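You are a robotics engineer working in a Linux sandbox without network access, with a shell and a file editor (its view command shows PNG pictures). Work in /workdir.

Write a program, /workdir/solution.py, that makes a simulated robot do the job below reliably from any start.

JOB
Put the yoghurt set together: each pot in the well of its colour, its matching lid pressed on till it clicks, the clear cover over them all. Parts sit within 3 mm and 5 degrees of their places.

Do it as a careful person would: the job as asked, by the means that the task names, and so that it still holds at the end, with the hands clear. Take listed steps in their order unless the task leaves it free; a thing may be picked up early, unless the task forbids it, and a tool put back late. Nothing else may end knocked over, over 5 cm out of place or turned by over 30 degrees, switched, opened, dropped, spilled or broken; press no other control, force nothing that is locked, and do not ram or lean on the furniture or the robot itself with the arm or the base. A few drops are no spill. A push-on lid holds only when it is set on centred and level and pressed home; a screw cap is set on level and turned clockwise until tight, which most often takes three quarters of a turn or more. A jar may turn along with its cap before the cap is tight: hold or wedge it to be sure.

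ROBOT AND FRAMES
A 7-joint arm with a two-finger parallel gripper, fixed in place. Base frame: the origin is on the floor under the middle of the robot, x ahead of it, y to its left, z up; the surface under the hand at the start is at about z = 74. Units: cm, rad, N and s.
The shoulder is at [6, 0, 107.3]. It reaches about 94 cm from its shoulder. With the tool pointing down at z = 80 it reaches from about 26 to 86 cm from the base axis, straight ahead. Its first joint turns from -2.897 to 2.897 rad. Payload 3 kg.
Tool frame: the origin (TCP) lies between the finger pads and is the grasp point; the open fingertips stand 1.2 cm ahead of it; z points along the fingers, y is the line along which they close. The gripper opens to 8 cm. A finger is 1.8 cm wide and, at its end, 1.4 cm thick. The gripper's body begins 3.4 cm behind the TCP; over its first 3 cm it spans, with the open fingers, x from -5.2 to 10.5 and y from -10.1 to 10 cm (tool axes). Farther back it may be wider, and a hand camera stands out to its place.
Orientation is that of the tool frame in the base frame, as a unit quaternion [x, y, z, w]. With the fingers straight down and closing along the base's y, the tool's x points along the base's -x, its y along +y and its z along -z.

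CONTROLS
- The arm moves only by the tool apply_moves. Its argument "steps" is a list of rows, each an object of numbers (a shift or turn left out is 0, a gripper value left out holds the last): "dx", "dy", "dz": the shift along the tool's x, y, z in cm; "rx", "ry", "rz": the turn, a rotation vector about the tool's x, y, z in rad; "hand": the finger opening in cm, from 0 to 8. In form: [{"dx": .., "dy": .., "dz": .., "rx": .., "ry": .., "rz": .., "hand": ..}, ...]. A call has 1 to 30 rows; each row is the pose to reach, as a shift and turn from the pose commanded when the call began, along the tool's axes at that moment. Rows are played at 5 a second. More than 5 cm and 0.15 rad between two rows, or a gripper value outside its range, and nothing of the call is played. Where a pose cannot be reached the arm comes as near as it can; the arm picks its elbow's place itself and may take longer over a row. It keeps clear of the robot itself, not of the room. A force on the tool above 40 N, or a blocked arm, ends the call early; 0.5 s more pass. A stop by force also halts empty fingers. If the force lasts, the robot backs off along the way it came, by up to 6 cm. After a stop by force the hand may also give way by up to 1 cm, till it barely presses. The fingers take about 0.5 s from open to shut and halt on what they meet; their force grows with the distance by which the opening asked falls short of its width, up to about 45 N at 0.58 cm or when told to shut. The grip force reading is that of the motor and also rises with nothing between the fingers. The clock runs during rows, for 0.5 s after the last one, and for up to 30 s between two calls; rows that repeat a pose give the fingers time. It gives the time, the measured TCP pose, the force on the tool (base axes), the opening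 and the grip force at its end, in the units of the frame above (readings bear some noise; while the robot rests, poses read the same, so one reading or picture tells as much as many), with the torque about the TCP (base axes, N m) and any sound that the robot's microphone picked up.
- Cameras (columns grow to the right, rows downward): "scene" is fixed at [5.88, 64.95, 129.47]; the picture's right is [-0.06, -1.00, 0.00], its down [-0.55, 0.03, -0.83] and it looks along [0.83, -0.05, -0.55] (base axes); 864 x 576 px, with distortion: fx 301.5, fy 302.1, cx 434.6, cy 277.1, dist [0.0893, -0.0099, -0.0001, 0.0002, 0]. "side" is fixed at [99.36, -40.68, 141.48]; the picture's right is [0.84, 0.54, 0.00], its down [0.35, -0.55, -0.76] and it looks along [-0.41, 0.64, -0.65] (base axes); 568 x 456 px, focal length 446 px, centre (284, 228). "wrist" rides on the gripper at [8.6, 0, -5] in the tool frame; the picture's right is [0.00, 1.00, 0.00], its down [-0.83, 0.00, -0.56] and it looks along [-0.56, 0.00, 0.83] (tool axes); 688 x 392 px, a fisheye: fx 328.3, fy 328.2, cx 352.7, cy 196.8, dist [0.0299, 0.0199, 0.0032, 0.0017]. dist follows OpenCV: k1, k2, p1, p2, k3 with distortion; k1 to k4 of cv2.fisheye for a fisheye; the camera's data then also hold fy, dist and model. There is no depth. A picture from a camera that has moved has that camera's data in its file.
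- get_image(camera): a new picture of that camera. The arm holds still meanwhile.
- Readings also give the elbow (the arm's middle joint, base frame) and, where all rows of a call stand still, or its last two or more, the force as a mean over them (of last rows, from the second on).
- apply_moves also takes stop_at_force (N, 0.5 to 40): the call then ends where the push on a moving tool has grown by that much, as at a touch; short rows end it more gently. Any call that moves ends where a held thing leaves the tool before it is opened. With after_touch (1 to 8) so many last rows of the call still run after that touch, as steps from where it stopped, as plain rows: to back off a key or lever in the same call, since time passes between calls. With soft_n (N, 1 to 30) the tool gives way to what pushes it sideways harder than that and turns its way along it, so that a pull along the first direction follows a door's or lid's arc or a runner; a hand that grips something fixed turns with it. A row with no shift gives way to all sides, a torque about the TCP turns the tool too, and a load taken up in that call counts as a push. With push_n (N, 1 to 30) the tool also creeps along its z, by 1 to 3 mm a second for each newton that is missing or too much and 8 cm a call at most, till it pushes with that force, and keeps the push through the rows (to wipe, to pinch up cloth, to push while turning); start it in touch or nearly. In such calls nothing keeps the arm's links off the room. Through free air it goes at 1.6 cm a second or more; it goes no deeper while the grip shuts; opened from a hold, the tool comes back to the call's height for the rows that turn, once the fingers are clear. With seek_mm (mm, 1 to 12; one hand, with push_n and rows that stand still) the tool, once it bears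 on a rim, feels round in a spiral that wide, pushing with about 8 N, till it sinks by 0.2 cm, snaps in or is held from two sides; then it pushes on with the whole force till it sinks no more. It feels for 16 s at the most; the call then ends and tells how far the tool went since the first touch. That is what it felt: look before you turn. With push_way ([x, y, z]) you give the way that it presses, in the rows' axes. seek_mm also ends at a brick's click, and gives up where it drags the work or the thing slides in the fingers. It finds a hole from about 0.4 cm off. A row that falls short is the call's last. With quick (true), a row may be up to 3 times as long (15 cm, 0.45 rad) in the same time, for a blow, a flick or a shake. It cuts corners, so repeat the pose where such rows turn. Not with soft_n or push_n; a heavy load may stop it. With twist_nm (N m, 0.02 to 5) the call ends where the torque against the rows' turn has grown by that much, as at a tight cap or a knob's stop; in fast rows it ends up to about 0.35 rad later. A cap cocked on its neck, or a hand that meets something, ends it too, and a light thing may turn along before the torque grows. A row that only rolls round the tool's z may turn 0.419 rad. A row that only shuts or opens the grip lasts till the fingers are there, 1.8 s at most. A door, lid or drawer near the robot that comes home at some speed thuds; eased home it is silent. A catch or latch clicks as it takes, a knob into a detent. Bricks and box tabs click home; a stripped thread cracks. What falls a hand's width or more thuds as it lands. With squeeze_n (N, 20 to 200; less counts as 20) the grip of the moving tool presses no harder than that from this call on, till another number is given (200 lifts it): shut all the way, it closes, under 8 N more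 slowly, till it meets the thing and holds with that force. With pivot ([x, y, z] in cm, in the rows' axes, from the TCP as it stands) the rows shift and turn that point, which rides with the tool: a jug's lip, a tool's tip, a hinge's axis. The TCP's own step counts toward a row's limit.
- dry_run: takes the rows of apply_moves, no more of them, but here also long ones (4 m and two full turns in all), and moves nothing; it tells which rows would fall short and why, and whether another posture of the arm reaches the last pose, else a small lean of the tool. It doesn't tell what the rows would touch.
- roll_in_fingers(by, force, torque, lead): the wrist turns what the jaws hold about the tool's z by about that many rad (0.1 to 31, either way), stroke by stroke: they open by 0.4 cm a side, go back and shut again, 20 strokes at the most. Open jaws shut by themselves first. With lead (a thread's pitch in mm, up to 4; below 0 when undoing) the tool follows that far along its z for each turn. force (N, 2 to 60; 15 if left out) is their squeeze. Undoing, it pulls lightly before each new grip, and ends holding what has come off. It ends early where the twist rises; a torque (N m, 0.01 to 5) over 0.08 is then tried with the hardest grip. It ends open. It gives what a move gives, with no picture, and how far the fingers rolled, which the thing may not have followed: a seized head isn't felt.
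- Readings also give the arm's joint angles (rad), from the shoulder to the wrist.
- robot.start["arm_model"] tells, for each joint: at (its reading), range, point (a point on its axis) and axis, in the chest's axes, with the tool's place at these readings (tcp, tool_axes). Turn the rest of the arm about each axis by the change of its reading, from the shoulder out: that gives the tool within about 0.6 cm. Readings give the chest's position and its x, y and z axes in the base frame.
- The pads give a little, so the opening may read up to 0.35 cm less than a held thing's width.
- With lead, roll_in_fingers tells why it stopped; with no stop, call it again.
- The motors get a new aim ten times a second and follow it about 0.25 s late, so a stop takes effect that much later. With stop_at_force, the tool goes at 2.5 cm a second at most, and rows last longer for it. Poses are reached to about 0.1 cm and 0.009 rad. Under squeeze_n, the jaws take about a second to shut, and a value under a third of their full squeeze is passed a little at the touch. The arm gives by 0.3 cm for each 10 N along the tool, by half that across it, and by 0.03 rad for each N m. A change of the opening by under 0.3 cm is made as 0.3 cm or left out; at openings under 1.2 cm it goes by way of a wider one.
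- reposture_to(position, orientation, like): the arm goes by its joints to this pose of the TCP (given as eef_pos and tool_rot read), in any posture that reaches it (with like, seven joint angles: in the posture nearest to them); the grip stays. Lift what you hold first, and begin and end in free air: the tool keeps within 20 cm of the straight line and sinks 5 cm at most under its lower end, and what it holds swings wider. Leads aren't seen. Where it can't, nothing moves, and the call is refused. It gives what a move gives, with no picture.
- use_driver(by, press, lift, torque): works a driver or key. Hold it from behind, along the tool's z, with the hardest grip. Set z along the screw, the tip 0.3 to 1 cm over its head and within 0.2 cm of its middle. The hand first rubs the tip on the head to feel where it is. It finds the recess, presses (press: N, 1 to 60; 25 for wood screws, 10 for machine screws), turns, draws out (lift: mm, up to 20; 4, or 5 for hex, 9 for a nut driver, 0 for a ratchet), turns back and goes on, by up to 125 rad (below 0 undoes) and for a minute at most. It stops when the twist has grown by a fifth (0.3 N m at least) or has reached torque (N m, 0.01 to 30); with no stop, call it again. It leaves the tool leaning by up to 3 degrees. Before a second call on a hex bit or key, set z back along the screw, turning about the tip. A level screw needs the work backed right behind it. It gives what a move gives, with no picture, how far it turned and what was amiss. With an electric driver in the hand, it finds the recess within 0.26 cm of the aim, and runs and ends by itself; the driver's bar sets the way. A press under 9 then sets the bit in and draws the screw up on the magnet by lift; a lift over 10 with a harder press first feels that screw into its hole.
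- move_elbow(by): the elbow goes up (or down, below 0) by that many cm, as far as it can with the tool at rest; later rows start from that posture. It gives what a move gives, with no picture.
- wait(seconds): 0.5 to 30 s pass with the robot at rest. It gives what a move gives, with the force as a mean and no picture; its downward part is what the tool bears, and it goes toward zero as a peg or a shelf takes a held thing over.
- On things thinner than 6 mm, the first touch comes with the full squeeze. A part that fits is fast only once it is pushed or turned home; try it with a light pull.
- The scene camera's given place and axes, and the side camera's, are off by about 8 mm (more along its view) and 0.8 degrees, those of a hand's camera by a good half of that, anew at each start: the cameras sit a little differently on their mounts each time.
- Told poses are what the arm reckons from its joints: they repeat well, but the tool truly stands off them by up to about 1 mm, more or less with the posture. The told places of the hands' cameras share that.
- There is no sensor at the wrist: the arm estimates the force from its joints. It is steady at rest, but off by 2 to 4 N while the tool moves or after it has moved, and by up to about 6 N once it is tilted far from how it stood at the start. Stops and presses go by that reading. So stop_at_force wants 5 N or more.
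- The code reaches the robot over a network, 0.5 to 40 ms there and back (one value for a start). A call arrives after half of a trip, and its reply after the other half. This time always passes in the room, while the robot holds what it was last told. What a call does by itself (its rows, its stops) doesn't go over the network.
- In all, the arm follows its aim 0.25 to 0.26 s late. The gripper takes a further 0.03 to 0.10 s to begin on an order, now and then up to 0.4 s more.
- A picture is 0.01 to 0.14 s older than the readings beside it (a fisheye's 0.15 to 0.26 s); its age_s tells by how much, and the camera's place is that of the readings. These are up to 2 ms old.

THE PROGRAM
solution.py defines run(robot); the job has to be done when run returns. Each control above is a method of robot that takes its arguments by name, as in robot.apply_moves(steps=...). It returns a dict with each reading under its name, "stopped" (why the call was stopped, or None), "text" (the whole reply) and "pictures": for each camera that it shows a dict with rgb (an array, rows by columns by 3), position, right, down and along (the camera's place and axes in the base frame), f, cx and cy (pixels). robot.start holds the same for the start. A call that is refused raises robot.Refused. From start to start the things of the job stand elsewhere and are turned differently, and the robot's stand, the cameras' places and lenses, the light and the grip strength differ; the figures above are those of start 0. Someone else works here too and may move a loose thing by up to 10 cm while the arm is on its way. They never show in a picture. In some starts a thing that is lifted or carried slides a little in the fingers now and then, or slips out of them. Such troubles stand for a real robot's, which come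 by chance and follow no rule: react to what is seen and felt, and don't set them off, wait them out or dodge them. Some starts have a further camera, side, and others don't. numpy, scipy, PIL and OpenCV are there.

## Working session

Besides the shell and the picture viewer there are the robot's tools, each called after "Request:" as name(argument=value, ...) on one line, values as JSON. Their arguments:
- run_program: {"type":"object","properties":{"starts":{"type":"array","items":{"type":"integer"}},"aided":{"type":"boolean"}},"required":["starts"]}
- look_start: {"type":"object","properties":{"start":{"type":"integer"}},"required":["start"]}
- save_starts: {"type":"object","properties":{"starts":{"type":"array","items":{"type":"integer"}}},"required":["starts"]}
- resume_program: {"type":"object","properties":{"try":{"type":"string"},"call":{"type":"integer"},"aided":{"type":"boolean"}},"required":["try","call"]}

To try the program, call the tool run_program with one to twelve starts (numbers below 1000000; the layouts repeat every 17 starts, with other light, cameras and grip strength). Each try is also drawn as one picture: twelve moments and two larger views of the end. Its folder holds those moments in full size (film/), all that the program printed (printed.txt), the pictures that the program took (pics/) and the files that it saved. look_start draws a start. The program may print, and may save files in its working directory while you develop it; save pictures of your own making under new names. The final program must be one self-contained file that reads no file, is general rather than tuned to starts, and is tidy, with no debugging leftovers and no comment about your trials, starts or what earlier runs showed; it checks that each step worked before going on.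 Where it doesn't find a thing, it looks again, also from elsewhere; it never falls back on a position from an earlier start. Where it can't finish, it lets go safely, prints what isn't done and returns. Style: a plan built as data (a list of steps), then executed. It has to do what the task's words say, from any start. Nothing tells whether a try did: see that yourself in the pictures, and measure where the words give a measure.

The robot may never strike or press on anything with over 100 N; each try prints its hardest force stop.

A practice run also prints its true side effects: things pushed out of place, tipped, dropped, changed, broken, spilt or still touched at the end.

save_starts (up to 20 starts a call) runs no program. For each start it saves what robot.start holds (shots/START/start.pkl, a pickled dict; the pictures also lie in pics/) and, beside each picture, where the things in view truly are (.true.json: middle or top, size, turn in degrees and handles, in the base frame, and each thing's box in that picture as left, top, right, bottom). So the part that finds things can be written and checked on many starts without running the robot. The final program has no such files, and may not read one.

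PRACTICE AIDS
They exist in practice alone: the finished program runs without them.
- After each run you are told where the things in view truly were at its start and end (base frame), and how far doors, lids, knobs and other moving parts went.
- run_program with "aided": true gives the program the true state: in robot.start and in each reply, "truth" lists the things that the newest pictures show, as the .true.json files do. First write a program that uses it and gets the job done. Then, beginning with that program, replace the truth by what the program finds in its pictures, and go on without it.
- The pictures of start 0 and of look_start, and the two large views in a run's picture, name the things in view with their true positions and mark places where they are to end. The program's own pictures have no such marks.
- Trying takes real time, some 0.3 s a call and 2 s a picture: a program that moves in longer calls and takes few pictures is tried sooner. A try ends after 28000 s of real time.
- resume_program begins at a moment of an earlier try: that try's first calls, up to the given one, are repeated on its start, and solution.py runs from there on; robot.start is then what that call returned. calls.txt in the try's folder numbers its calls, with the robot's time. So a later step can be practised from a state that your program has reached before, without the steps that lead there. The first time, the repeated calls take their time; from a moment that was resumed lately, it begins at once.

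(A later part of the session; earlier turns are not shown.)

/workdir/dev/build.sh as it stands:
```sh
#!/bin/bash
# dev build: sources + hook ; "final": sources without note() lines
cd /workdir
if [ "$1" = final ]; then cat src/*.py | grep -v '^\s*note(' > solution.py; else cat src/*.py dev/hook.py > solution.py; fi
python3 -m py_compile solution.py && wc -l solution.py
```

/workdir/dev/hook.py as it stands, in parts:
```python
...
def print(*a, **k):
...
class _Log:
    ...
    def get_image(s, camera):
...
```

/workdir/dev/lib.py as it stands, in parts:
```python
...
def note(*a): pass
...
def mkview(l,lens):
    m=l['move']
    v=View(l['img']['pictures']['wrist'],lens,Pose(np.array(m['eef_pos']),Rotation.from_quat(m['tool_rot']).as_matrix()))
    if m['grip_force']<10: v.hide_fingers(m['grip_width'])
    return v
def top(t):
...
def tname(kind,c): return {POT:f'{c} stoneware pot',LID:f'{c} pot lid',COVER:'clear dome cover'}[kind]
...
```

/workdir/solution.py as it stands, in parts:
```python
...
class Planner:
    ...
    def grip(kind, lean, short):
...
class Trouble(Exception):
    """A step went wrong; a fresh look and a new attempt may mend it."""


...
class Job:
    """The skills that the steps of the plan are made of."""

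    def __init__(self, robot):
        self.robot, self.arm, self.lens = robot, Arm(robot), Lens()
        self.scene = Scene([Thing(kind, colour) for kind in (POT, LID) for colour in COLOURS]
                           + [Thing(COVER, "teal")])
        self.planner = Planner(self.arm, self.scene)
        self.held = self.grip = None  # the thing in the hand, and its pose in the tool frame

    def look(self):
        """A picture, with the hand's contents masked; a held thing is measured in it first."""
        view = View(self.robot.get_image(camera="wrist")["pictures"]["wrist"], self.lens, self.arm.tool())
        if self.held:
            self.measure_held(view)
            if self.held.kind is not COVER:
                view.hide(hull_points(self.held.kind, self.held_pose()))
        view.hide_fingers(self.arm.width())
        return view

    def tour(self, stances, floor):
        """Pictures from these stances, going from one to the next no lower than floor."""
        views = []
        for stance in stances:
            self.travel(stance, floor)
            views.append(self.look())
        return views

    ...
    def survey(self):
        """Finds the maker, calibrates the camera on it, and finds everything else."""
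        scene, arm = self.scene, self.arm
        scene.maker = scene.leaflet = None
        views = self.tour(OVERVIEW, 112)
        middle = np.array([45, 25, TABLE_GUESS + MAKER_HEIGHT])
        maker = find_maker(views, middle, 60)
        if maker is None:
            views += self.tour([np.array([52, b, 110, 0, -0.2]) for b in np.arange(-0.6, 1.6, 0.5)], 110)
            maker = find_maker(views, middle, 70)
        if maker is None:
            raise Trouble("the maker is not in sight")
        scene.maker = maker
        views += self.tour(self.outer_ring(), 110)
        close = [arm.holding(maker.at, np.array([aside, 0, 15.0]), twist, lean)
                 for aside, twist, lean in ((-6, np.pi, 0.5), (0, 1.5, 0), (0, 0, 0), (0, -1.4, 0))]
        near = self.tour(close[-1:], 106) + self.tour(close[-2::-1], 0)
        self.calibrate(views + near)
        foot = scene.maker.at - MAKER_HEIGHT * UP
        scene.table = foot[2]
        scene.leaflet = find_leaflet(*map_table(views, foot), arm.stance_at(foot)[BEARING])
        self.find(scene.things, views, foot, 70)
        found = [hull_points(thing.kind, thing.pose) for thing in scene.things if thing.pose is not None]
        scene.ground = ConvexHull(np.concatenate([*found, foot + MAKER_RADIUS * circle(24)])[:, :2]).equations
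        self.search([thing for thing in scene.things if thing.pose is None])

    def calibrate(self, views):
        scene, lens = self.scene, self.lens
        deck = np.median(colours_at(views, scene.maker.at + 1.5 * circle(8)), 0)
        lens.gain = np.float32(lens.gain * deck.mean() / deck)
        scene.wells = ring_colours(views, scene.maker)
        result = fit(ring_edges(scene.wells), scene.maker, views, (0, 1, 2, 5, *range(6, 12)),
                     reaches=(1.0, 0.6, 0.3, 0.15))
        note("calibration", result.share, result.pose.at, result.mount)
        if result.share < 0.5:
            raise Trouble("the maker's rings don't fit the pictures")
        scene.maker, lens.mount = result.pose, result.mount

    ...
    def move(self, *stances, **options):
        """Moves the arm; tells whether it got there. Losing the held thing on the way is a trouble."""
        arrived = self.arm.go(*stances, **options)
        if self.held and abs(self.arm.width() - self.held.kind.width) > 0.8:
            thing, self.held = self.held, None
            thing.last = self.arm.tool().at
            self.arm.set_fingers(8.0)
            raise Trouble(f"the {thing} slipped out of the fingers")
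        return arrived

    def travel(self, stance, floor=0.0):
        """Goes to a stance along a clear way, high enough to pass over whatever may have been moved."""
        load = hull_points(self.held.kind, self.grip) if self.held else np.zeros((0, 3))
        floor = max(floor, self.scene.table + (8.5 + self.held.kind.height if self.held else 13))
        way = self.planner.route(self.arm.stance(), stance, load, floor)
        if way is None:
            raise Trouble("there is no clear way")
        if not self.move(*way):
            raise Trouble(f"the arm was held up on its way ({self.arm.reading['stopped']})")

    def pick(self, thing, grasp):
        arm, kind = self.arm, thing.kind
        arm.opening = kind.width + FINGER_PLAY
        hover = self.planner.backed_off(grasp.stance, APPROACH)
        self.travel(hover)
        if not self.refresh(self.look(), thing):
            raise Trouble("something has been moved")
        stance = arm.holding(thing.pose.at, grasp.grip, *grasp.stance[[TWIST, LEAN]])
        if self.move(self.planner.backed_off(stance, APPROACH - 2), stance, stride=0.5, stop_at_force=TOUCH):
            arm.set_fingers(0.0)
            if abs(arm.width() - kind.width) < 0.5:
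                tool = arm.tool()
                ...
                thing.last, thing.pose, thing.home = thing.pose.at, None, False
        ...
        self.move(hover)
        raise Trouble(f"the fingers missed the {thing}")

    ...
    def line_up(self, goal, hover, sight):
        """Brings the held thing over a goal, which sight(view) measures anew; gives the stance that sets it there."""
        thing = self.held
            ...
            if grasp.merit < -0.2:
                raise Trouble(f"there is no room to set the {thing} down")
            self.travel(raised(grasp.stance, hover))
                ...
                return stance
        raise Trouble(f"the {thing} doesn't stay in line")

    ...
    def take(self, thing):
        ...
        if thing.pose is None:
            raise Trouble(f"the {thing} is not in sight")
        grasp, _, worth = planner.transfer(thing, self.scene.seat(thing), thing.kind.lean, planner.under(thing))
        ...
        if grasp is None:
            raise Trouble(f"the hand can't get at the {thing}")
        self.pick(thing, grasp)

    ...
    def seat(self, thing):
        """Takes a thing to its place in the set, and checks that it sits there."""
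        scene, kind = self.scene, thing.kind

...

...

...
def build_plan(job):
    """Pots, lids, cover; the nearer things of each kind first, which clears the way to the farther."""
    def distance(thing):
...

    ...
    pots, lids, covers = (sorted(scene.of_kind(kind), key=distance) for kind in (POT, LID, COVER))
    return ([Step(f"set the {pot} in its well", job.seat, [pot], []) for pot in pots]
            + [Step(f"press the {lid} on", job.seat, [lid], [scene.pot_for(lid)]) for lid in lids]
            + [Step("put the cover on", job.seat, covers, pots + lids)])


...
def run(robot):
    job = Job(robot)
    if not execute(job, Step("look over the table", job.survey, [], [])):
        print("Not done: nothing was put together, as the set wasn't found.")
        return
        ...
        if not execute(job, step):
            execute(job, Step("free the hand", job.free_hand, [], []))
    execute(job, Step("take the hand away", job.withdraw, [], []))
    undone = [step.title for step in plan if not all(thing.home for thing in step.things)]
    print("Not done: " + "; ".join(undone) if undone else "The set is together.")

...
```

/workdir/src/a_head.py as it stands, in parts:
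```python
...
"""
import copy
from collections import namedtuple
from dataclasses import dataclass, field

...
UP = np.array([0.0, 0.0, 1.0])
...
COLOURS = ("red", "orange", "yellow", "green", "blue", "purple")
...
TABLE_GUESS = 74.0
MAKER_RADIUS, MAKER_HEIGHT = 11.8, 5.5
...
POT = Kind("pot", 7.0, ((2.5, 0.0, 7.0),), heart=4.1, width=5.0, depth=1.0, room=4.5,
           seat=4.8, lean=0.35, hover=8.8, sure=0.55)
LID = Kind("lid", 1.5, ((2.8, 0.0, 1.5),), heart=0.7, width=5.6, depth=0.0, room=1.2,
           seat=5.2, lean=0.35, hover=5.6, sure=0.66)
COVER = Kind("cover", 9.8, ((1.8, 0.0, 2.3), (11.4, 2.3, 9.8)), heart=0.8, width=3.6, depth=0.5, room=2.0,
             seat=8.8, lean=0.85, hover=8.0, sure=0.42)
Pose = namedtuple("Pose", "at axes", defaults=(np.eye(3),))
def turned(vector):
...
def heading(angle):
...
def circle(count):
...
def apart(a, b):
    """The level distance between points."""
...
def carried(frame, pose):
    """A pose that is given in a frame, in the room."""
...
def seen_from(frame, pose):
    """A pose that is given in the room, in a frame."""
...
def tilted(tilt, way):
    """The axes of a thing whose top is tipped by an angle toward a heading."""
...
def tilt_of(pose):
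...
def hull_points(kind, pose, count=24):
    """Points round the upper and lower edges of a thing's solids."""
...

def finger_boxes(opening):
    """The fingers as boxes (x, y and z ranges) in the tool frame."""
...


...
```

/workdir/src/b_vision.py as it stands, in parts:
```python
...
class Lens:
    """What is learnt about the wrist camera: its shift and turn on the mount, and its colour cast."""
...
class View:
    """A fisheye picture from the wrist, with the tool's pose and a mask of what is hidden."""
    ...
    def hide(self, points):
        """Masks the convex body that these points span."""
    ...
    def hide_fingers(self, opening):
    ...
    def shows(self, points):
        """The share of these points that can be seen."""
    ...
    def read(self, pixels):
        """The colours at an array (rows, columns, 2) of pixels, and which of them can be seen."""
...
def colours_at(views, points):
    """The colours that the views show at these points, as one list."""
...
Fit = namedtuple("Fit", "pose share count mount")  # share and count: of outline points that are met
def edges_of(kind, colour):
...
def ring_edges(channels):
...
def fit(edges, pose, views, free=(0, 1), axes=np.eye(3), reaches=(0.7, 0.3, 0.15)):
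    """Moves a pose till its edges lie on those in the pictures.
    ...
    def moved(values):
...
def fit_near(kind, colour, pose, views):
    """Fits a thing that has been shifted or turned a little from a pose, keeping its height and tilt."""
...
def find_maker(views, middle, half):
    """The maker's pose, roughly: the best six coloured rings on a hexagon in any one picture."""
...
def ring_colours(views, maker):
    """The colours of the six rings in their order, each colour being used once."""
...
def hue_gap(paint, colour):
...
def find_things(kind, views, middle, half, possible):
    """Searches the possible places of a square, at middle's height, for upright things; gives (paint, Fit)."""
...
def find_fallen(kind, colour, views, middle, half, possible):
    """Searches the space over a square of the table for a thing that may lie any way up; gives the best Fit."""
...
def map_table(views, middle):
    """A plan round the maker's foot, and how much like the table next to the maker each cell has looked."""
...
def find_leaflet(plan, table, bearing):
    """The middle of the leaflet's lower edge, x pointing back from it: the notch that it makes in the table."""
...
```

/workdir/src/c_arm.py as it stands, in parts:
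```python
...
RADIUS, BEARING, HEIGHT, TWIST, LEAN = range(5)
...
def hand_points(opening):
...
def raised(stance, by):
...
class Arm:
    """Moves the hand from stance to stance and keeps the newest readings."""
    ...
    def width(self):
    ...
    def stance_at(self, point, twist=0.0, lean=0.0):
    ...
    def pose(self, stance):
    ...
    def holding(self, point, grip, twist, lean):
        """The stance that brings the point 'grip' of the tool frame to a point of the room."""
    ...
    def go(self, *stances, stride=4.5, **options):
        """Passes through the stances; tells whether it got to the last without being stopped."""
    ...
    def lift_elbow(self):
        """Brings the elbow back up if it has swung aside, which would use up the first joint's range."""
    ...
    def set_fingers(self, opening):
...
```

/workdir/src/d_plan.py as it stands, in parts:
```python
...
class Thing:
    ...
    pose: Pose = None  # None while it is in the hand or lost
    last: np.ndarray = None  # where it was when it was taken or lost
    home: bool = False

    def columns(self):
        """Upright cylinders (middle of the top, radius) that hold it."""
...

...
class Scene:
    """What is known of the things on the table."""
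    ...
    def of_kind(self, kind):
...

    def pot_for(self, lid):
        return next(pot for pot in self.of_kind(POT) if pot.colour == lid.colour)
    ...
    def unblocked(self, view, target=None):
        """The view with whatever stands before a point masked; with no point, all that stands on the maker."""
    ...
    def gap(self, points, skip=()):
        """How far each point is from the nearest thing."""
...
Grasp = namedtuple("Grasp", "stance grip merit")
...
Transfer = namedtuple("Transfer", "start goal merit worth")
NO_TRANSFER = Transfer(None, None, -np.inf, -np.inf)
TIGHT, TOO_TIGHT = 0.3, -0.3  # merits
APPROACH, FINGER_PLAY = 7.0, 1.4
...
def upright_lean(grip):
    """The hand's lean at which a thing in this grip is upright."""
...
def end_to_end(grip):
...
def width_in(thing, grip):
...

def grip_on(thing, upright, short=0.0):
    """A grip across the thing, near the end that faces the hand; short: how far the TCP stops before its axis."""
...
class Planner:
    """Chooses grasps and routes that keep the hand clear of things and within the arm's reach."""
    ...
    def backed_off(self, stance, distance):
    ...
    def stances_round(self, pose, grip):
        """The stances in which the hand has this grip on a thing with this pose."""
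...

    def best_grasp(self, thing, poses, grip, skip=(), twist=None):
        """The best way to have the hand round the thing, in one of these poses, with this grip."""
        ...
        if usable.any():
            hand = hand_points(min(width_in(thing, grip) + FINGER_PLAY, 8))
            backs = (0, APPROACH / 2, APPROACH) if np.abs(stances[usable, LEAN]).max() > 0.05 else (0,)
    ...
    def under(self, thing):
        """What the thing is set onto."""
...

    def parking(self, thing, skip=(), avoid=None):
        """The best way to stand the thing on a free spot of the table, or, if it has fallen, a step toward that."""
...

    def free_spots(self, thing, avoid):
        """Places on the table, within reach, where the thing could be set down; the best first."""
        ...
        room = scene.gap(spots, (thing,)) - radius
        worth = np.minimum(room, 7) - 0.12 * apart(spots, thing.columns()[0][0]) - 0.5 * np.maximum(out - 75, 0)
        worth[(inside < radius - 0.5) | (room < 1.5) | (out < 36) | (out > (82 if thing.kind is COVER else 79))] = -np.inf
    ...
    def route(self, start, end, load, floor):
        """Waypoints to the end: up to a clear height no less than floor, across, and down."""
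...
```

```bash
cd /workdir && cp src/e_job.py dev/e_job_old.txt && python3 - <<'EOF'
import re
p='src/d_plan.py'; s=open(p).read()
s=s.replace('''    last: np.ndarray = None  # where it was when it was taken or lost
    home: bool = False
''','''    last: Pose = None  # where it was when it was taken or lost
    home: bool = False

    def leave(self, pose):
        """Notes that it is no longer where it was."""
        self.pose, self.last, self.home = None, pose, False
''')
s=s.replace('''    def pot_for(self, lid):''','''    def loose(self):
        return [thing for thing in self.things if thing.pose is not None and not thing.home]

    def pot_for(self, lid):''')
s=s.replace('''    def best_grasp(self, thing, poses, grip, skip=(), twist=None):''','''    def stance_like(self, stance, pose, grip):
        """Of the stances round a thing, the one that is turned the most like a given stance."""
        stances = self.stances_round(pose, grip)
        return stances[np.argmin(np.abs(stances - stance)[:, [TWIST, LEAN]].sum(1))]

    def best_grasp(self, thing, poses, grip, skip=(), twist=None):''')
s=s.replace('''    def parking(self, thing, skip=(), avoid=None):''','''    def next_move(self, thing):
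        """What to move next, and how, to get a thing to its seat: the thing itself or one that is in its way."""
        best = self.own_move(thing)
        near = sorted((other for other in self.scene.loose() if other is not thing),
                      key=lambda other: apart(other.pose.at, thing.pose.at) - other.kind.solids[-1][0])
        for count in range(1, 5) if best.merit < TIGHT else ():
            if self.own_move(thing, near[:count]).merit > max(best.merit, 0) + TIGHT:
                for other in near[count - 1::-1]:
                    aside = self.parking(other, avoid=thing.pose.at)
                    if aside.merit > max(best.merit, 0):
                        return other, aside
        return thing, best

    def own_move(self, thing, skip=()):
        """The way to seat a thing, or to park it if that gives the hand a better hold."""
        direct = self.transfer(thing, [Pose(self.scene.seat(thing))], thing.kind.lean, skip)
        if direct.merit < 2 * TIGHT:
            parked = self.parking(thing, skip)
            if parked.merit > direct.start.merit + TIGHT:
                return parked
        return direct

    def parking(self, thing, skip=(), avoid=None):''')
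s=s.replace("NO_TRANSFER = Transfer(None, None, -np.inf, -np.inf)","NO_TRANSFER = Transfer(Grasp(None, None, -np.inf), None, -np.inf, -np.inf)")
s=s.replace("def free_spots(self, thing, avoid):","def free_spots(self, thing, avoid=None):")
s=s.replace("0.12 * apart(spots, thing.columns()[0][0])","0.12 * apart(spots, (thing.pose or thing.last).at)")
open(p,'w').write(s)

p='src/a_head.py'; s=open(p).read()
s=s.replace("import copy\nfrom collections import namedtuple","import copy\nimport itertools\nfrom collections import Counter, namedtuple")
s=s.replace('''def finger_boxes(opening):''','''def settled(kind, pose, table):
    """The pose of rest on the table that a measured pose stands for, or that pose if there is none."""
    tilt = tilt_of(pose)
    rest = np.pi / 2 * round(2 * tilt / np.pi)
    axes = tilted(rest, np.arctan2(pose.axes[1, 2], pose.axes[0, 2]))
    flat = Pose(pose.at + kind.height / 2 * (axes - pose.axes)[:, 2], axes)
    drop = hull_points(kind, flat)[:, 2].min() - table
    return Pose(flat.at - drop * UP, axes) if abs(tilt - rest) < 0.2 and abs(drop) < 0.7 else pose


def finger_boxes(opening):''')
open(p,'w').write(s)
EOF
cat > src/e_job.py <<'EOF'


# ---------------------------------------------------------------- the skills

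class Trouble(Exception):
    """A step went wrong; a fresh look and a new attempt may mend it."""


TOUCH, PRESSES = 8.0, (20.0, 32.0)  # the forces that end a guarded move and the presses on a lid
OVERVIEW = [np.array([30, bearing, 112, 0, 0]) for bearing in (1.5, 0.9, 0.3, -0.3)]
LOOKOUTS = ((14, -10), (20, 1), (8, 10), (17, 13), (2, 2), (11, -14), (5, -7))  # back from a point, and aside


class Job:
    """The skills that the steps of the plan are made of."""

    def __init__(self, robot):
        self.robot, self.arm, self.lens = robot, Arm(robot), Lens()
        self.scene = Scene([Thing(kind, colour) for kind in (POT, LID) for colour in COLOURS]
                           + [Thing(COVER, "teal")])
        self.planner = Planner(self.arm, self.scene)
        self.held = self.grip = None  # the thing in the hand, and its pose in the tool frame
        self.grip_seen = False
        self.lookout_offsets = itertools.cycle(LOOKOUTS)

    # ------------------------------------------------------------ seeing

    def look(self):
        """A picture, with the hand's contents masked; a held thing is measured in it first."""
        view = View(self.robot.get_image(camera="wrist")["pictures"]["wrist"], self.lens, self.arm.tool())
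        if self.held:
            self.grip_seen = self.measure_held(view)
            if self.held.kind is not COVER:
                view.hide(hull_points(self.held.kind, carried(view.tool, self.grip)))
        view.hide_fingers(self.arm.width())
        return view

    def tour(self, stances, floor=0.0):
        """Pictures from these stances, going from one to the next no lower than floor."""
        views = []
        for stance in stances:
            self.travel(stance, floor)
            views.append(self.look())
        return views

    def outer_ring(self):
        bearing = self.arm.stance_at(self.scene.maker.at)[BEARING]
        return [np.array([56, bearing + turn, 110, 0, -0.2]) for turn in (-0.7, -0.25, 0.2, 0.6)]

    def lookouts(self, point):
        """Stances from which the surroundings of a point can be seen; other ones each time."""
        radius, bearing = self.arm.stance_at(point)[[RADIUS, BEARING]]
        return [np.array([max(min(radius, 76) - back, 30), bearing + side / radius, 105, 0, 0])
                for back, side in itertools.islice(self.lookout_offsets, 3)]

    def survey(self):
        """Finds the maker, calibrates the camera on it, and finds everything else."""
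        scene, arm = self.scene, self.arm
        scene.maker = scene.leaflet = None
        views = self.tour(OVERVIEW, 112)
        middle = np.array([45, 25, TABLE_GUESS + MAKER_HEIGHT])
        maker = find_maker(views, middle, 60)
        if maker is None:
            views += self.tour([np.array([52, b, 110, 0, -0.2]) for b in np.arange(-0.6, 1.6, 0.5)], 110)
            maker = find_maker(views, middle, 70)
        if maker is None:
            raise Trouble("the maker is not in sight")
        scene.maker = maker
        views += self.tour(self.outer_ring(), 110)
        close = [arm.holding(maker.at, np.array([aside, 0, 15.0]), twist, lean)
                 for aside, twist, lean in ((0, -1.4, 0), (0, 0, 0), (0, 1.5, 0), (-6, np.pi, 0.5))]
        self.calibrate(views + self.tour(close[:1], 106) + self.tour(close[1:]))
        foot = scene.maker.at - MAKER_HEIGHT * UP
        scene.table = foot[2]
        scene.leaflet = find_leaflet(*map_table(views, foot), arm.stance_at(foot)[BEARING])
        self.find_upright(views, foot, 70)
        feet = [foot + MAKER_RADIUS * circle(24)] + [hull_points(thing.kind, thing.pose) for thing in scene.loose()]
        scene.ground = ConvexHull(np.concatenate(feet)[:, :2]).equations
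        self.search()

    def calibrate(self, views):
        scene, lens = self.scene, self.lens
        deck = np.median(colours_at(views, scene.maker.at + 1.5 * circle(8)), 0)
        lens.gain = np.float32(lens.gain * deck.mean() / deck)
        scene.wells = ring_colours(views, scene.maker)
        result = fit(ring_edges(scene.wells), scene.maker, views, (0, 1, 2, 5, *range(6, 12)),
                     reaches=(1.0, 0.6, 0.3, 0.15))
        note("calibration", result.share, result.pose.at, result.mount)
        if result.share < 0.5:
            raise Trouble("the maker's rings don't fit the pictures")
        scene.maker, lens.mount = result.pose, result.mount

    def lost(self):
        return [thing for thing in self.scene.things if thing.pose is None and thing is not self.held]

    def find_upright(self, views, middle, half):
        """Looks for the lost things standing upright on a square of the table."""
        scene = self.scene
        for kind in (COVER, POT, LID):
            wanted = [thing for thing in self.lost() if thing.kind is kind]
            if not wanted:
                continue

            def possible(tops):
                return ((scene.gap(tops - kind.height * UP) > kind.solids[-1][0] - 2.0)
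                        & (self.arm.stance_at(tops)[..., RADIUS] < 104))

            found = []
            for paint, result in sorted(find_things(kind, views, [*middle[:2], scene.table + kind.height], half,
                                                    possible), key=lambda entry: -entry[1].share):
                if result.share > kind.sure and all(apart(result.pose.at, other.pose.at) > 3 for _, other in found):
                    found.append((paint, result))
            costs = np.array([[min(hue_gap(paint, thing.colour), 45) / 45 - result.share for paint, result in found]
                              for thing in wanted])
            for row, column in zip(*linear_sum_assignment(costs)):
                paint, result = found[column]
                if hue_gap(paint, wanted[row].colour) < 40:
                    wanted[row].pose = result.pose
                    note("found", wanted[row], result.pose.at, result.share, hue_gap(paint, wanted[row].colour))

    def scan(self, stances, middle, half):
        """Looks at a square of the table for the lost things, whichever way up they are."""
        scene, views = self.scene, self.tour(stances)
        self.recheck(views)
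        self.find_upright(views, middle, half)
        for thing in self.lost():
            result = find_fallen(thing.kind, thing.colour, views, np.array([*middle[:2], scene.table]), half,
                                 lambda points: scene.gap(points) > -0.8)
            if result.share > thing.kind.sure:
                thing.pose = settled(thing.kind, result.pose, scene.table)
                note("lying", thing, thing.pose.at, tilt_of(thing.pose), result.share)

    def search(self):
        """Looks for whatever is lost: round where it was last, then all over the table."""
        for thing in self.scene.things:
            for _ in range(2):
                if thing in self.lost() and thing.last:
                    self.scan(self.lookouts(thing.last.at), thing.last.at, 24)
        if self.lost():
            self.scan([*OVERVIEW, *self.outer_ring()], self.scene.maker.at, 60)

    def recheck(self, views, target=None):
        """Measures the target and the other loose things in view anew; tells whether all have stayed."""
        stayed = True
        for thing in self.scene.loose():
            clear = [self.scene.unblocked(view, thing.pose.at) for view in views
                     if apart(thing.pose.at, view.tool.at) < 26]
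            fits = [fit_near(thing.kind, thing.colour, thing.pose, [view]) for view in clear
                    if thing is target or view.shows(hull_points(thing.kind, thing.pose)) > 0.8]
            if not fits:
                continue
            result = max(fits, key=lambda trial: trial.share)
            note("check", thing, thing is target, result.share, result.count, result.pose.at - thing.pose.at)
            if result.share < thing.kind.sure - 0.1:
                thing.leave(thing.pose)
                stayed = False
            elif np.abs(hull_points(thing.kind, result.pose) - hull_points(thing.kind, thing.pose)).max() > 0.7:
                thing.pose, stayed = result.pose, False
            elif thing is target:
                thing.pose = result.pose
        return stayed

    def follow_maker(self, view):
        """Measures the maker's place anew, looking round for it if it has been moved."""
        scene, edges = self.scene, ring_edges(self.scene.wells)
        result = fit(edges, scene.maker, [scene.unblocked(view)], (0, 1, 5), reaches=(0.5, 0.25, 0.12))
        note("maker", result.share, result.count, result.pose.at - scene.maker.at)
        if result.share < 0.5 or result.count < 40:
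            views = self.tour(self.lookouts(scene.maker.at))
            rough = find_maker(views, scene.maker.at, 26) or scene.maker
            result = max((fit(edges, Pose(rough.at, turned(sixth * np.pi / 3 * UP) @ rough.axes), views, (0, 1, 5))
                          for sixth in range(6)), key=lambda trial: trial.share)
            note("maker again", result.share, result.count, result.pose.at - scene.maker.at)
            if result.share < 0.3:
                raise Trouble("the maker is not in sight")
        scene.maker = result.pose
        for thing in scene.things:
            if thing.home:
                thing.pose = Pose(scene.seat(thing))

    def measure_held(self, view):
        """Fits the held thing's pose in the hand; tells whether it shows there."""
        kind, tool, expected = self.held.kind, view.tool, carried(view.tool, self.grip)
        edges, best = edges_of(kind, self.held.colour), Fit(expected, 0.0, 0, None)
        for slide, tilt in ((0, 0), (0.8, 0), (0, 0.15), (0, -0.15), (0.8, 0.15), (0.8, -0.15), (0, 0.35), (0, -0.35)):
            swing = turned(tilt * tool.axes[:, 1])
            start = Pose(tool.at + swing @ (expected.at - tool.at) - slide * UP, swing @ expected.axes)
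            trial = fit(edges, start, [view], range(5), start.axes, (0.5, 0.25, 0.12, 0.08))
            best = max(best, trial, key=lambda result: result.share)
            if best.share > kind.sure + 0.1:
                break
        tilt = np.linalg.norm(best.pose.axes[:, 2] - expected.axes[:, 2])
        note("held", self.held, best.share, best.count, (best.pose.at - expected.at) @ tool.axes, tilt)
        if best.share < kind.sure - 0.1:
            return False
        if tilt < (0.015 if kind is COVER else 0.03):
            best = fit(edges, Pose(best.pose.at, expected.axes), [view], (0, 1, 2), reaches=(0.12, 0.08))
        self.grip = seen_from(tool, best.pose)
        note("grip", self.grip.at)
        return True

    def sits(self, thing, view):
        """Whether the picture shows the thing in its place, where it is measured."""
        seat = self.scene.seat(thing)
        edges = edges_of(thing.kind, thing.colour)[:4 if thing.kind is POT else None]
        result = fit(edges, Pose(seat), [self.scene.unblocked(view, seat)], reaches=(0.5, 0.25, 0.12, 0.08))
        note("seated", thing, result.share, result.count, result.pose.at - seat)
        thing.pose = result.pose
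        return result.share > thing.kind.sure - 0.1 and apart(result.pose.at, seat) < 0.3

    def confirm(self, things, view):
        """Makes sure that things sit in their places, looking again from elsewhere in case of doubt."""
        doubted = [thing for thing in things if not self.sits(thing, view)]
        for stance in self.lookouts(self.scene.maker.at) if doubted else ():
            view, = self.tour([stance])
            self.follow_maker(view)
            doubted = [thing for thing in doubted if not self.sits(thing, view)]
            if not doubted:
                return
        for thing in doubted:
            thing.leave(thing.pose)
        if doubted:
            raise Trouble(f"the {doubted[0]} doesn't sit in its place")

    # ------------------------------------------------------------ handling

    def move(self, *stances, **options):
        """Moves the arm; tells whether it got there. Losing the held thing on the way is a trouble."""
        arrived = self.arm.go(*stances, **options)
        if self.held and abs(self.arm.width() - width_in(self.held, self.grip)) > 0.8:
            thing = self.release()
            raise Trouble(f"the {thing} slipped out of the fingers")
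        return arrived

    def travel(self, stance, floor=0.0):
        """Goes to a stance along a clear way, high enough to pass over whatever may have been moved."""
        self.arm.lift_elbow()
        load = hull_points(self.held.kind, self.grip) if self.held else np.zeros((0, 3))
        floor = max(floor, self.scene.table + (8.5 + self.held.kind.height if self.held else 13))
        way = self.planner.route(self.arm.stance(), stance, load, floor)
        if way is None:
            raise Trouble("there is no clear way")
        if not self.move(*way):
            raise Trouble(f"the arm was held up on its way ({self.arm.reading['stopped']})")

    def pick(self, thing, grasp):
        arm, planner = self.arm, self.planner
        arm.opening = opening_for(thing, grasp.grip)
        hover = planner.backed_off(grasp.stance, APPROACH)
        self.travel(hover)
        if not self.recheck([self.look()], thing):
            raise Trouble("something has been moved")
        stance = planner.stance_like(grasp.stance, thing.pose, grasp.grip)
        if self.move(planner.backed_off(stance, APPROACH - 2), stance, stride=0.5, stop_at_force=TOUCH):
            arm.set_fingers(0.0)
            if abs(arm.width() - width_in(thing, grasp.grip)) < 0.5:
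                self.held, self.grip = thing, seen_from(arm.tool(), thing.pose)
                thing.leave(thing.pose)
                return
            arm.set_fingers(opening_for(thing, grasp.grip))
        self.move(hover)
        raise Trouble(f"the fingers missed the {thing}")

    def line_up(self, goal, hover, sight):
        """Brings the held thing over a goal, which sight(view) measures anew; gives the stance that sets it there."""
        thing, planner = self.held, self.planner
        for _ in range(4):
            grasp = planner.best_grasp(thing, [goal], self.grip, planner.under(thing))
            if grasp.merit <= TOO_TIGHT:
                raise Trouble(f"there is no room to set the {thing} down")
            self.travel(raised(grasp.stance, hover))
            goal = sight(self.look())
            stance = planner.stance_like(grasp.stance, goal, self.grip)
            wanted, tool = self.arm.pose(raised(stance, hover)), self.arm.tool()
            if np.linalg.norm(wanted.at - tool.at) < 0.8 and np.abs(wanted.axes - tool.axes).max() < 0.06:
                return stance
        raise Trouble(f"the {thing} doesn't stay in line")

    def lower(self, stance, hover):
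        """Lowers the held thing till it touches; tells whether that is at the height of the stance."""
        if self.move(raised(stance, hover - 0.8), raised(stance, 1.4), stride=0.5, stop_at_force=TOUCH):
            self.move(raised(stance, -0.5), stride=0.15, stop_at_force=TOUCH)
        note("touch", self.arm.tool().at - self.arm.pose(stance).at, self.arm.reading["force"], self.arm.heard)
        return self.arm.stance()[HEIGHT] - stance[HEIGHT] < 0.45

    def press(self):
        """Presses down, harder each time; tells whether a click is heard."""
        for force in PRESSES:
            if "snap" not in self.arm.heard:
                self.move(raised(self.arm.stance(), -2.0), stride=0.12, stop_at_force=force)
                note("press", force, self.arm.tool().at, self.arm.reading["force"], self.arm.heard)
        return "snap" in self.arm.heard

    def release(self):
        thing, self.held = self.held, None
        thing.leave(carried(self.arm.tool(), self.grip))
        self.arm.set_fingers(opening_for(thing, self.grip))
        return thing

    def let_go(self):
        self.release()
        self.move(self.planner.backed_off(self.arm.stance(), APPROACH))

    def put_down(self, goal):
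        """Sets the held thing down on the table. Unless it stands there, it will have to be looked for."""
        def sight(view):
            if not self.recheck([view]):
                raise Trouble("something has been moved")
            return goal

        thing = self.held
        stands = self.lower(self.line_up(goal, 4.0, sight), 4.0) and tilt_of(goal) < 0.2
        self.let_go()
        if stands:
            thing.pose = Pose(np.array([*thing.last.at[:2], self.scene.table + thing.kind.height]))

    def free_hand(self):
        """Stands what is in the hand on a free spot, or else puts it back where it was taken."""
        thing = self.held
        if thing:
            spots = [Pose(spot + thing.kind.height * UP) for spot in self.planner.free_spots(thing)]
            self.put_down(next((spot for spot in spots
                                if self.planner.best_grasp(thing, [spot], self.grip).merit > TIGHT), thing.last))

    def take(self, thing):
        """Gets a thing into the hand in a grip that can seat it, first moving it or its neighbours if need be."""
        if self.held is thing and abs(upright_lean(self.grip)) < thing.kind.lean + 0.25 and not end_to_end(self.grip):
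            return
        self.free_hand()
        for _ in range(5):
            self.search()
            if thing.pose is None:
                raise Trouble(f"the {thing} is not in sight")
            mover, transfer = self.planner.next_move(thing)
            note("take", thing, mover, transfer.merit, transfer.start.stance, transfer.goal and transfer.goal.at)
            if transfer.merit <= TOO_TIGHT:
                thing.leave(thing.pose)
                raise Trouble(f"the hand can't get at the {thing}")
            self.pick(mover, transfer.start)
            if apart(transfer.goal.at, self.scene.seat(thing)) < 1:
                return
            self.put_down(transfer.goal)
        raise Trouble(f"the {thing} doesn't come to stand within reach")

    # ------------------------------------------------------------ the steps

    def seat(self, thing):
        """Takes a thing to its place in the set, and checks that it sits there."""
        def sight(view):
            if not self.grip_seen:
                raise Trouble(f"the {thing} doesn't show in the hand")
            self.follow_maker(view)
            if kind is not LID:
                return Pose(scene.seat(thing))
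            self.confirm([scene.pot_for(thing)], view)
            return Pose(scene.pot_for(thing).pose.at + (LID.seat - POT.seat) * UP)

        scene, kind = self.scene, thing.kind
        self.take(thing)
        stance = self.line_up(Pose(scene.seat(thing)), kind.hover, sight)
        self.arm.heard = ""
        if not (self.lower(stance, kind.hover) and (kind is not LID or self.press())):
            self.move(raised(stance, kind.hover))
            raise Trouble(f"the {thing} doesn't go home")
        self.let_go()
        thing.pose, thing.home = Pose(scene.seat(thing)), True
        self.confirm([thing], self.look())

    def close_set(self, cover):
        """Checks that all the lids are still on, and seats the cover."""
        if not self.held:
            view, = self.tour([self.arm.holding(self.scene.maker.at, np.array([-3, 0, 19.0]), 0.0, 0.0)])
            self.follow_maker(view)
            self.confirm(self.scene.of_kind(LID), view)
        self.seat(cover)

    def withdraw(self):
        self.free_hand()
        stance = self.arm.stance()
        self.travel(np.array([np.clip(stance[RADIUS] - 15, 35, 50), stance[BEARING], 108, stance[TWIST], 0]))


# ---------------------------------------------------------------- the plan

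Step = namedtuple("Step", "title stage action thing needs")
TURN = 4  # attempts at a step before the others have their turn


def build_plan(job):
    """Pots, lids, cover; the nearer things of each kind first, which clears the way to the farther."""
    def distance(thing):
        return np.inf if thing.pose is None else job.arm.stance_at(thing.pose.at)[RADIUS]

    scene = job.scene
    pots, lids, (cover,) = (sorted(scene.of_kind(kind), key=distance) for kind in (POT, LID, COVER))
    return ([Step(f"set the {pot} in its well", 0, job.seat, pot, ()) for pot in pots]
            + [Step(f"press the {lid} on", 1, job.seat, lid, (scene.pot_for(lid),)) for lid in lids]
            + [Step("put the cover on", 2, job.close_set, cover, (*pots, *lids))])


def attempt(job, title, action, *things, times=1):
    """Tells whether the action went through without a trouble, within so many attempts."""
    for _ in range(times):
        try:
            action(*things)
            return True
        except (Trouble, job.robot.Refused) as trouble:
            print(f"{title}: {trouble}")
    return False


def execute(job, plan):
    """Works through the open steps in their order. One that keeps failing is put off, and at last given up."""
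    tries = Counter()
    while True:
        ready = [step for step in plan
                 if not step.thing.home and all(thing.home for thing in step.needs) and tries[step] < 3 * TURN]
        if not ready:
            return
        step = min(ready, key=lambda step: (tries[step] // (2 * TURN), step.stage, tries[step] // TURN))
        tries[step] += 1
        if not attempt(job, step.title, step.action, step.thing) and tries[step] % TURN == 0:
            attempt(job, "free the hand", job.free_hand)


def run(robot):
    job = Job(robot)
    if not attempt(job, "look over the table", job.survey, times=TURN):
        print("Not done: nothing was put together, as the set wasn't found.")
        return
    plan = build_plan(job)
    execute(job, plan)
    attempt(job, "take the hand away", job.withdraw, times=TURN)
    undone = [step.title for step in plan if not step.thing.home]
    print("Not done: " + "; ".join(undone) if undone else "The set is together.")
EOF
python3 - <<'EOF'
p='/workdir/src/d_plan.py'; s=open(p).read()
s=s.replace('''def grip_on(thing, upright, short=0.0):''','''def opening_for(thing, grip):
    return min(width_in(thing, grip) + FINGER_PLAY, 8.0)


def grip_on(thing, upright, short=0.0):''')
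s=s.replace("hand_points(min(width_in(thing, grip) + FINGER_PLAY, 8))","hand_points(opening_for(thing, grip))")
open(p,'w').write(s)
EOF
cat dev/lib.py dev/data.py dev/t_plan.py dev/t_lying.py; dev/build.sh
```

```text
import sys,glob,pickle,time; sys.path.insert(0,'/workdir/dev')
def note(*a): pass
exec(''.join(open(f).read() for f in sorted(glob.glob('/workdir/src/*.py'))))
from data import survey
from vis0 import save
np.set_printoptions(precision=3,suppress=True,linewidth=170)
def mkview(l,lens):
    m=l['move']
    v=View(l['img']['pictures']['wrist'],lens,Pose(np.array(m['eef_pos']),Rotation.from_quat(m['tool_rot']).as_matrix()))
    if m['grip_force']<10: v.hide_fingers(m['grip_width'])
    return v
def top(t):
    p=np.array(t['centre'],float); p[2]=t['foot_top_z'][1]; return p
def tname(kind,c): return {POT:f'{c} stoneware pot',LID:f'{c} pot lid',COVER:'clear dome cover'}[kind]
def overlay(v,edges,pose,box=None,k=3,reach=.1):
    a=cv2.resize(np.clip(v.rgb,0,255).astype(np.uint8),None,fx=k,fy=k,interpolation=cv2.INTER_CUBIC)
    a[cv2.resize(v.clear,None,fx=k,fy=k,interpolation=cv2.INTER_NEAREST)==0]//=2
    px=lambda p:tuple(((p+.5)*k-.5).round().astype(int))
    for e in edges:
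        t=trace(v,e,pose,reach,v.lens.mount)
        if not len(t.points): continue
        q=v.project(pose.at+t.points@pose.axes.T); m=((q-t.pixels)*t.normals).sum(1)
        for p,p2,d in zip(t.pixels,q,m):
            cv2.circle(a,px(p),1,(0,255,0) if abs(d)<1.2 else (255,0,255),-1); cv2.line(a,px(p),px(p+(p2-p)*5),(0,0,255))
    return a if box is None else a[box[0]*k:box[1]*k,box[2]*k:box[3]*k]
import pickle,glob,numpy as np,cv2
def load(d):
    L=pickle.load(open(d+'/log.pkl','rb')); files=sorted(glob.glob(d+'/pics/*_wrist.png'))
    if L and L[0]['img']['pictures']['wrist']['rgb'] is None:
        W=[l for l in L if l['cam']=='wrist']; files=files[-len(W):]
        for l,f in zip(W,files): l['img']['pictures']['wrist']['rgb']=cv2.imread(f)[...,::-1].copy(); l['file']=f
    return L
def survey(s):
    d=sorted(glob.glob(f'/workdir/runs/00[89]_start{s}' if s<17 else f'/workdir/runs/*_start{s}'))[-1]
    L=load(d)[:12]
    return L,pickle.load(open('/workdir/dev/truth.pkl','rb'))[s%17]
from lib import *
TT=pickle.load(open('/workdir/dev/truth.pkl','rb'))
class R: start=pickle.load(open('/workdir/shots/0/start.pkl','rb'))
def scene_of(s):
    T=TT[s]; _,_,at,ax,cols=pickle.load(open(f'/workdir/dev/cal{s}.pkl','rb'))
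    things=[Thing(k,c,Pose(top(T[tname(k,c)]))) for k in (POT,LID) for c in COLOURS]+[Thing(COVER,'teal',Pose(top(T['clear dome cover'])))]
    t=T['leaflet']; a=np.radians(t['yaw']+90); p=np.array(t['centre'])-9.15*heading(a); p[2]=74
    sc=Scene(things,74,Pose(at,ax),cols,Pose(p,turned(a*UP)))
    sc.ground=ConvexHull(np.concatenate([hull_points(t.kind,t.pose) for t in things]+[at+MAKER_RADIUS*circle(24)])[:,:2]).equations
    return sc
def routes(P,t,tr,here,hover):
    arm=P.arm; arm.opening=t.kind.width+1.4
    r1=P.route(here,P.backed_off(tr.start.stance,7),np.zeros((0,3)),87)
    keep,t.pose=t.pose,None; arm.opening=t.kind.width
    r2=P.route(tr.start.stance,raised(tr.end.stance,hover),hull_points(t.kind,tr.start.grip),82.5+t.kind.height); t.pose=keep
    return ('' if r1 else ' NOWAY1')+('' if r2 else ' NOWAY2')
if __name__=='__main__':
  for s in map(int,sys.argv[1:]):
    sc=scene_of(s); arm=Arm(R); P=Planner(arm,sc); msg=[]; t0=time.time(); here=np.array([50,.5,100,3.1,.5])
    for kind in (POT,LID,COVER):
        todo=sc.of_kind(kind)
        while todo:
            t=min(todo,key=lambda t:arm.stance_at(t.pose.at)[0]); todo.remove(t)
            a,b,w=tr=P.transfer(t,[Pose(sc.seat(t))],kind.lean)
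            if w<1.0: msg.append(f'{t} r={arm.stance_at(t.pose.at)[0]:.0f} w={w:.1f}'+(f' lean={a.stance[4]:.1f} m={a.merit:.1f},{b.merit:.1f}' if a else ''))
            if w<0.4:
                opts=[(P.transfer(t,[Pose(sp+kind.height*UP)]),sp+kind.height*UP) for sp in P.free_spots(t)]
                tr,sp=max(opts,key=lambda o:o[0][2]); a,b,w=tr
                msg[-1]+=f' FETCH w={w:.1f}'
                if a:
                    msg[-1]+=f' {a.stance.round(1)} {b.stance.round(1)} m={a.merit:.1f},{b.merit:.1f} d={apart(sp,t.pose.at):.0f}'+routes(P,t,tr,here,4); t.pose=Pose(sp); here=P.backed_off(b.stance,7)
                    tr=P.transfer(t,[Pose(sc.seat(t))],kind.lean); msg[-1]+=' then %.1f'%tr[2]
            if tr.start:
                r=routes(P,t,tr,here,kind.hover); here=P.backed_off(tr.end.stance,7)
                if r: msg.append(str(t)+r)
            t.pose=Pose(sc.seat(t))
    print(s,'; '.join(msg),'t=%.0f'%(time.time()-t0))
from t_plan import *
rng=np.random.default_rng(0); out=[]
for s in range(17):
  for k in range(4):
    sc=scene_of(s); arm=Arm(R); P=Planner(arm,sc)
    pots=sorted(sc.of_kind(POT),key=lambda t:arm.stance_at(t.pose.at)[0]); i=rng.integers(6); t=pots[i]
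    for o in pots[:i]: o.pose=Pose(sc.seat(o))
    home=t.pose.at.copy()
    while 1:
        way=rng.uniform(0,2*np.pi); m=home+rng.uniform(2,10)*heading(rng.uniform(0,7)); m[2]=76.5
        ax=tilted(np.pi/2,way); t.pose=Pose(m+3.5*ax[:,2],ax)
        if sc.gap(hull_points(POT,t.pose),(t,)).min()>0: break
    t0=time.time(); st=arm.stance_at(m); msg=f'{s} r={st[0]:.0f} way={near_angle(way-st[1],0):.1f}'; ok=False
    if len(sys.argv)>1:
        t.pose=Pose(m-2.5*UP,tilted(np.pi,0))
        if sys.argv[1]=='lid': t=sc.of_kind(LID)[i]; t.pose=Pose(t.pose.at-1.5*UP,tilted(np.pi,0)); [setattr(o,'pose',Pose(sc.seat(o))) for o in pots]; st=arm.stance_at(t.pose.at); msg=f'{s} r={st[0]:.0f}'
    for n in range(2):
        tr=P.parking(t); msg+=f' | m={tr.merit:.1f}'
        if tr.merit<.3: msg+=' alone %.1f'%P.parking(t,skip=sc.things).merit
        if tr.start is None: break
        e=P.best_grasp(t,[tr.goal],tr.start.grip)
        msg+=f' {"END" if end_to_end(tr.start.grip) else ""}{tr.start.stance[3:].round(1)} -> {e.stance[[0,3,4]].round(1)}'+routes(P,t,namedtuple('X','start end')(tr.start,e),np.array([50,st[1],105,0,0]),4)
        t.pose=tr.goal
        if tilt_of(t.pose)<1.2: ok='NOWAY' not in msg; break
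    out.append(ok)
    if not ok or k==0: print(msg,'t=%.0f'%(time.time()-t0))
print(np.mean(out))
1428 solution.py
```

```bash
cd /workdir && cat > dev/t_plan.py <<'EOF'
from lib import *
TT=pickle.load(open('/workdir/dev/truth.pkl','rb'))
class R: start=pickle.load(open('/workdir/shots/0/start.pkl','rb'))
def scene_of(s):
    T=TT[s]; _,_,at,ax,cols=pickle.load(open(f'/workdir/dev/cal{s}.pkl','rb'))
    things=[Thing(k,c,Pose(top(T[tname(k,c)]))) for k in (POT,LID) for c in COLOURS]+[Thing(COVER,'teal',Pose(top(T['clear dome cover'])))]
    t=T['leaflet']; a=np.radians(t['yaw']+90); p=np.array(t['centre'])-9.15*heading(a); p[2]=74
    sc=Scene(things,74,Pose(at,ax),cols,Pose(p,turned(a*UP)))
    sc.ground=ConvexHull(np.concatenate([hull_points(t.kind,t.pose) for t in things]+[at+MAKER_RADIUS*circle(24)])[:,:2]).equations
    return sc
def routes(P,t,tr,here,hover):
    arm=P.arm; arm.opening=opening_for(t,tr.start.grip)
    r1=P.route(here,P.backed_off(tr.start.stance,7),np.zeros((0,3)),87)
    keep,t.pose=t.pose,None; arm.opening=0
    e=P.best_grasp(t,[tr.goal],tr.start.grip,P.under(t),tr.start.stance[3])
    r2=P.route(tr.start.stance,raised(e.stance,hover),hull_points(t.kind,tr.start.grip),82.5+t.kind.height); t.pose=keep
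    return ('' if r1 else ' NOWAY1')+('' if r2 else ' NOWAY2'),e
def play(P,t,here,verbose=False):
    sc=P.scene; msg=''
    for n in range(5):
        m,tr=P.next_move(t); st=P.arm.stance_at(m.pose.at)
        if tr.merit<=TOO_TIGHT: return msg+f' [{t} r={st[0]:.0f} STUCK]',here,False
        final=apart(tr.goal.at,sc.seat(t))<1
        r,e=routes(P,m,tr,here,m.kind.hover if final else 4); here=P.backed_off(e.stance,7)
        if r or not final or tr.merit<.6 or verbose: msg+=f' [{m} r={st[0]:.0f} {"seat" if final else "park"} m={tr.start.merit:.1f},{e.merit:.1f} {"END" if end_to_end(tr.start.grip) else ""}{tr.start.stance[3:].round(1)}->{e.stance[[0,3,4]].round(1)}{r}]'
        m.pose=Pose(sc.seat(t)) if final else tr.goal
        if not final and m.kind is LID and tilt_of(tr.goal)>.2: m.pose=Pose(np.r_[tr.goal.at[:2],75.5])
        if final: t.home=True; return msg,here,'NOWAY' not in msg
    return msg+' LOOP',here,False
if __name__=='__main__':
  for s in map(int,sys.argv[1:]):
    sc=scene_of(s); arm=Arm(R); P=Planner(arm,sc); msg=''; t0=time.time(); here=np.array([50,.5,100,3.1,.5])
    for kind in (POT,LID,COVER):
        for t in sorted(sc.of_kind(kind),key=lambda t:arm.stance_at(t.pose.at)[0]):
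            m,here,ok=play(P,t,here); msg+=m
    print(s,msg,'t=%.0f'%(time.time()-t0))
EOF
cd dev && (python3 t_plan.py 0 1 2 3 4 5 6 7 8 & python3 t_plan.py 9 10 11 12 13 14 15 16; wait)
```

```text
9  t=2
10  t=1
11  t=2
12  t=1
13  t=2
14  t=2
15  [orange pot r=87 park m=0.7,1.8 [3.1 0.5]->[79.   3.1  0.5]] t=2
16  t=1
0  [green pot r=89 park m=1.3,1.8 [3.  0.7]->[74.6  3.1  0.7]] t=2
1  [cover r=78 park m=1.8,1.8 [-1.6  0.5]->[54.2 -1.6  0.5]] [green lid r=86 park m=1.3,1.6 [3.1 0.4]->[74.6  3.1  0.4]] t=3
2  t=2
3  t=2
4  t=2
5  [green pot r=90 park m=1.3,1.8 [3.1 0.9]->[74.   2.   0.9]] t=2
6  [green pot r=89 park m=0.3,1.8 [2.5 1. ]->[74.3  1.9  1. ]] t=2
7  t=1
8  t=1
```

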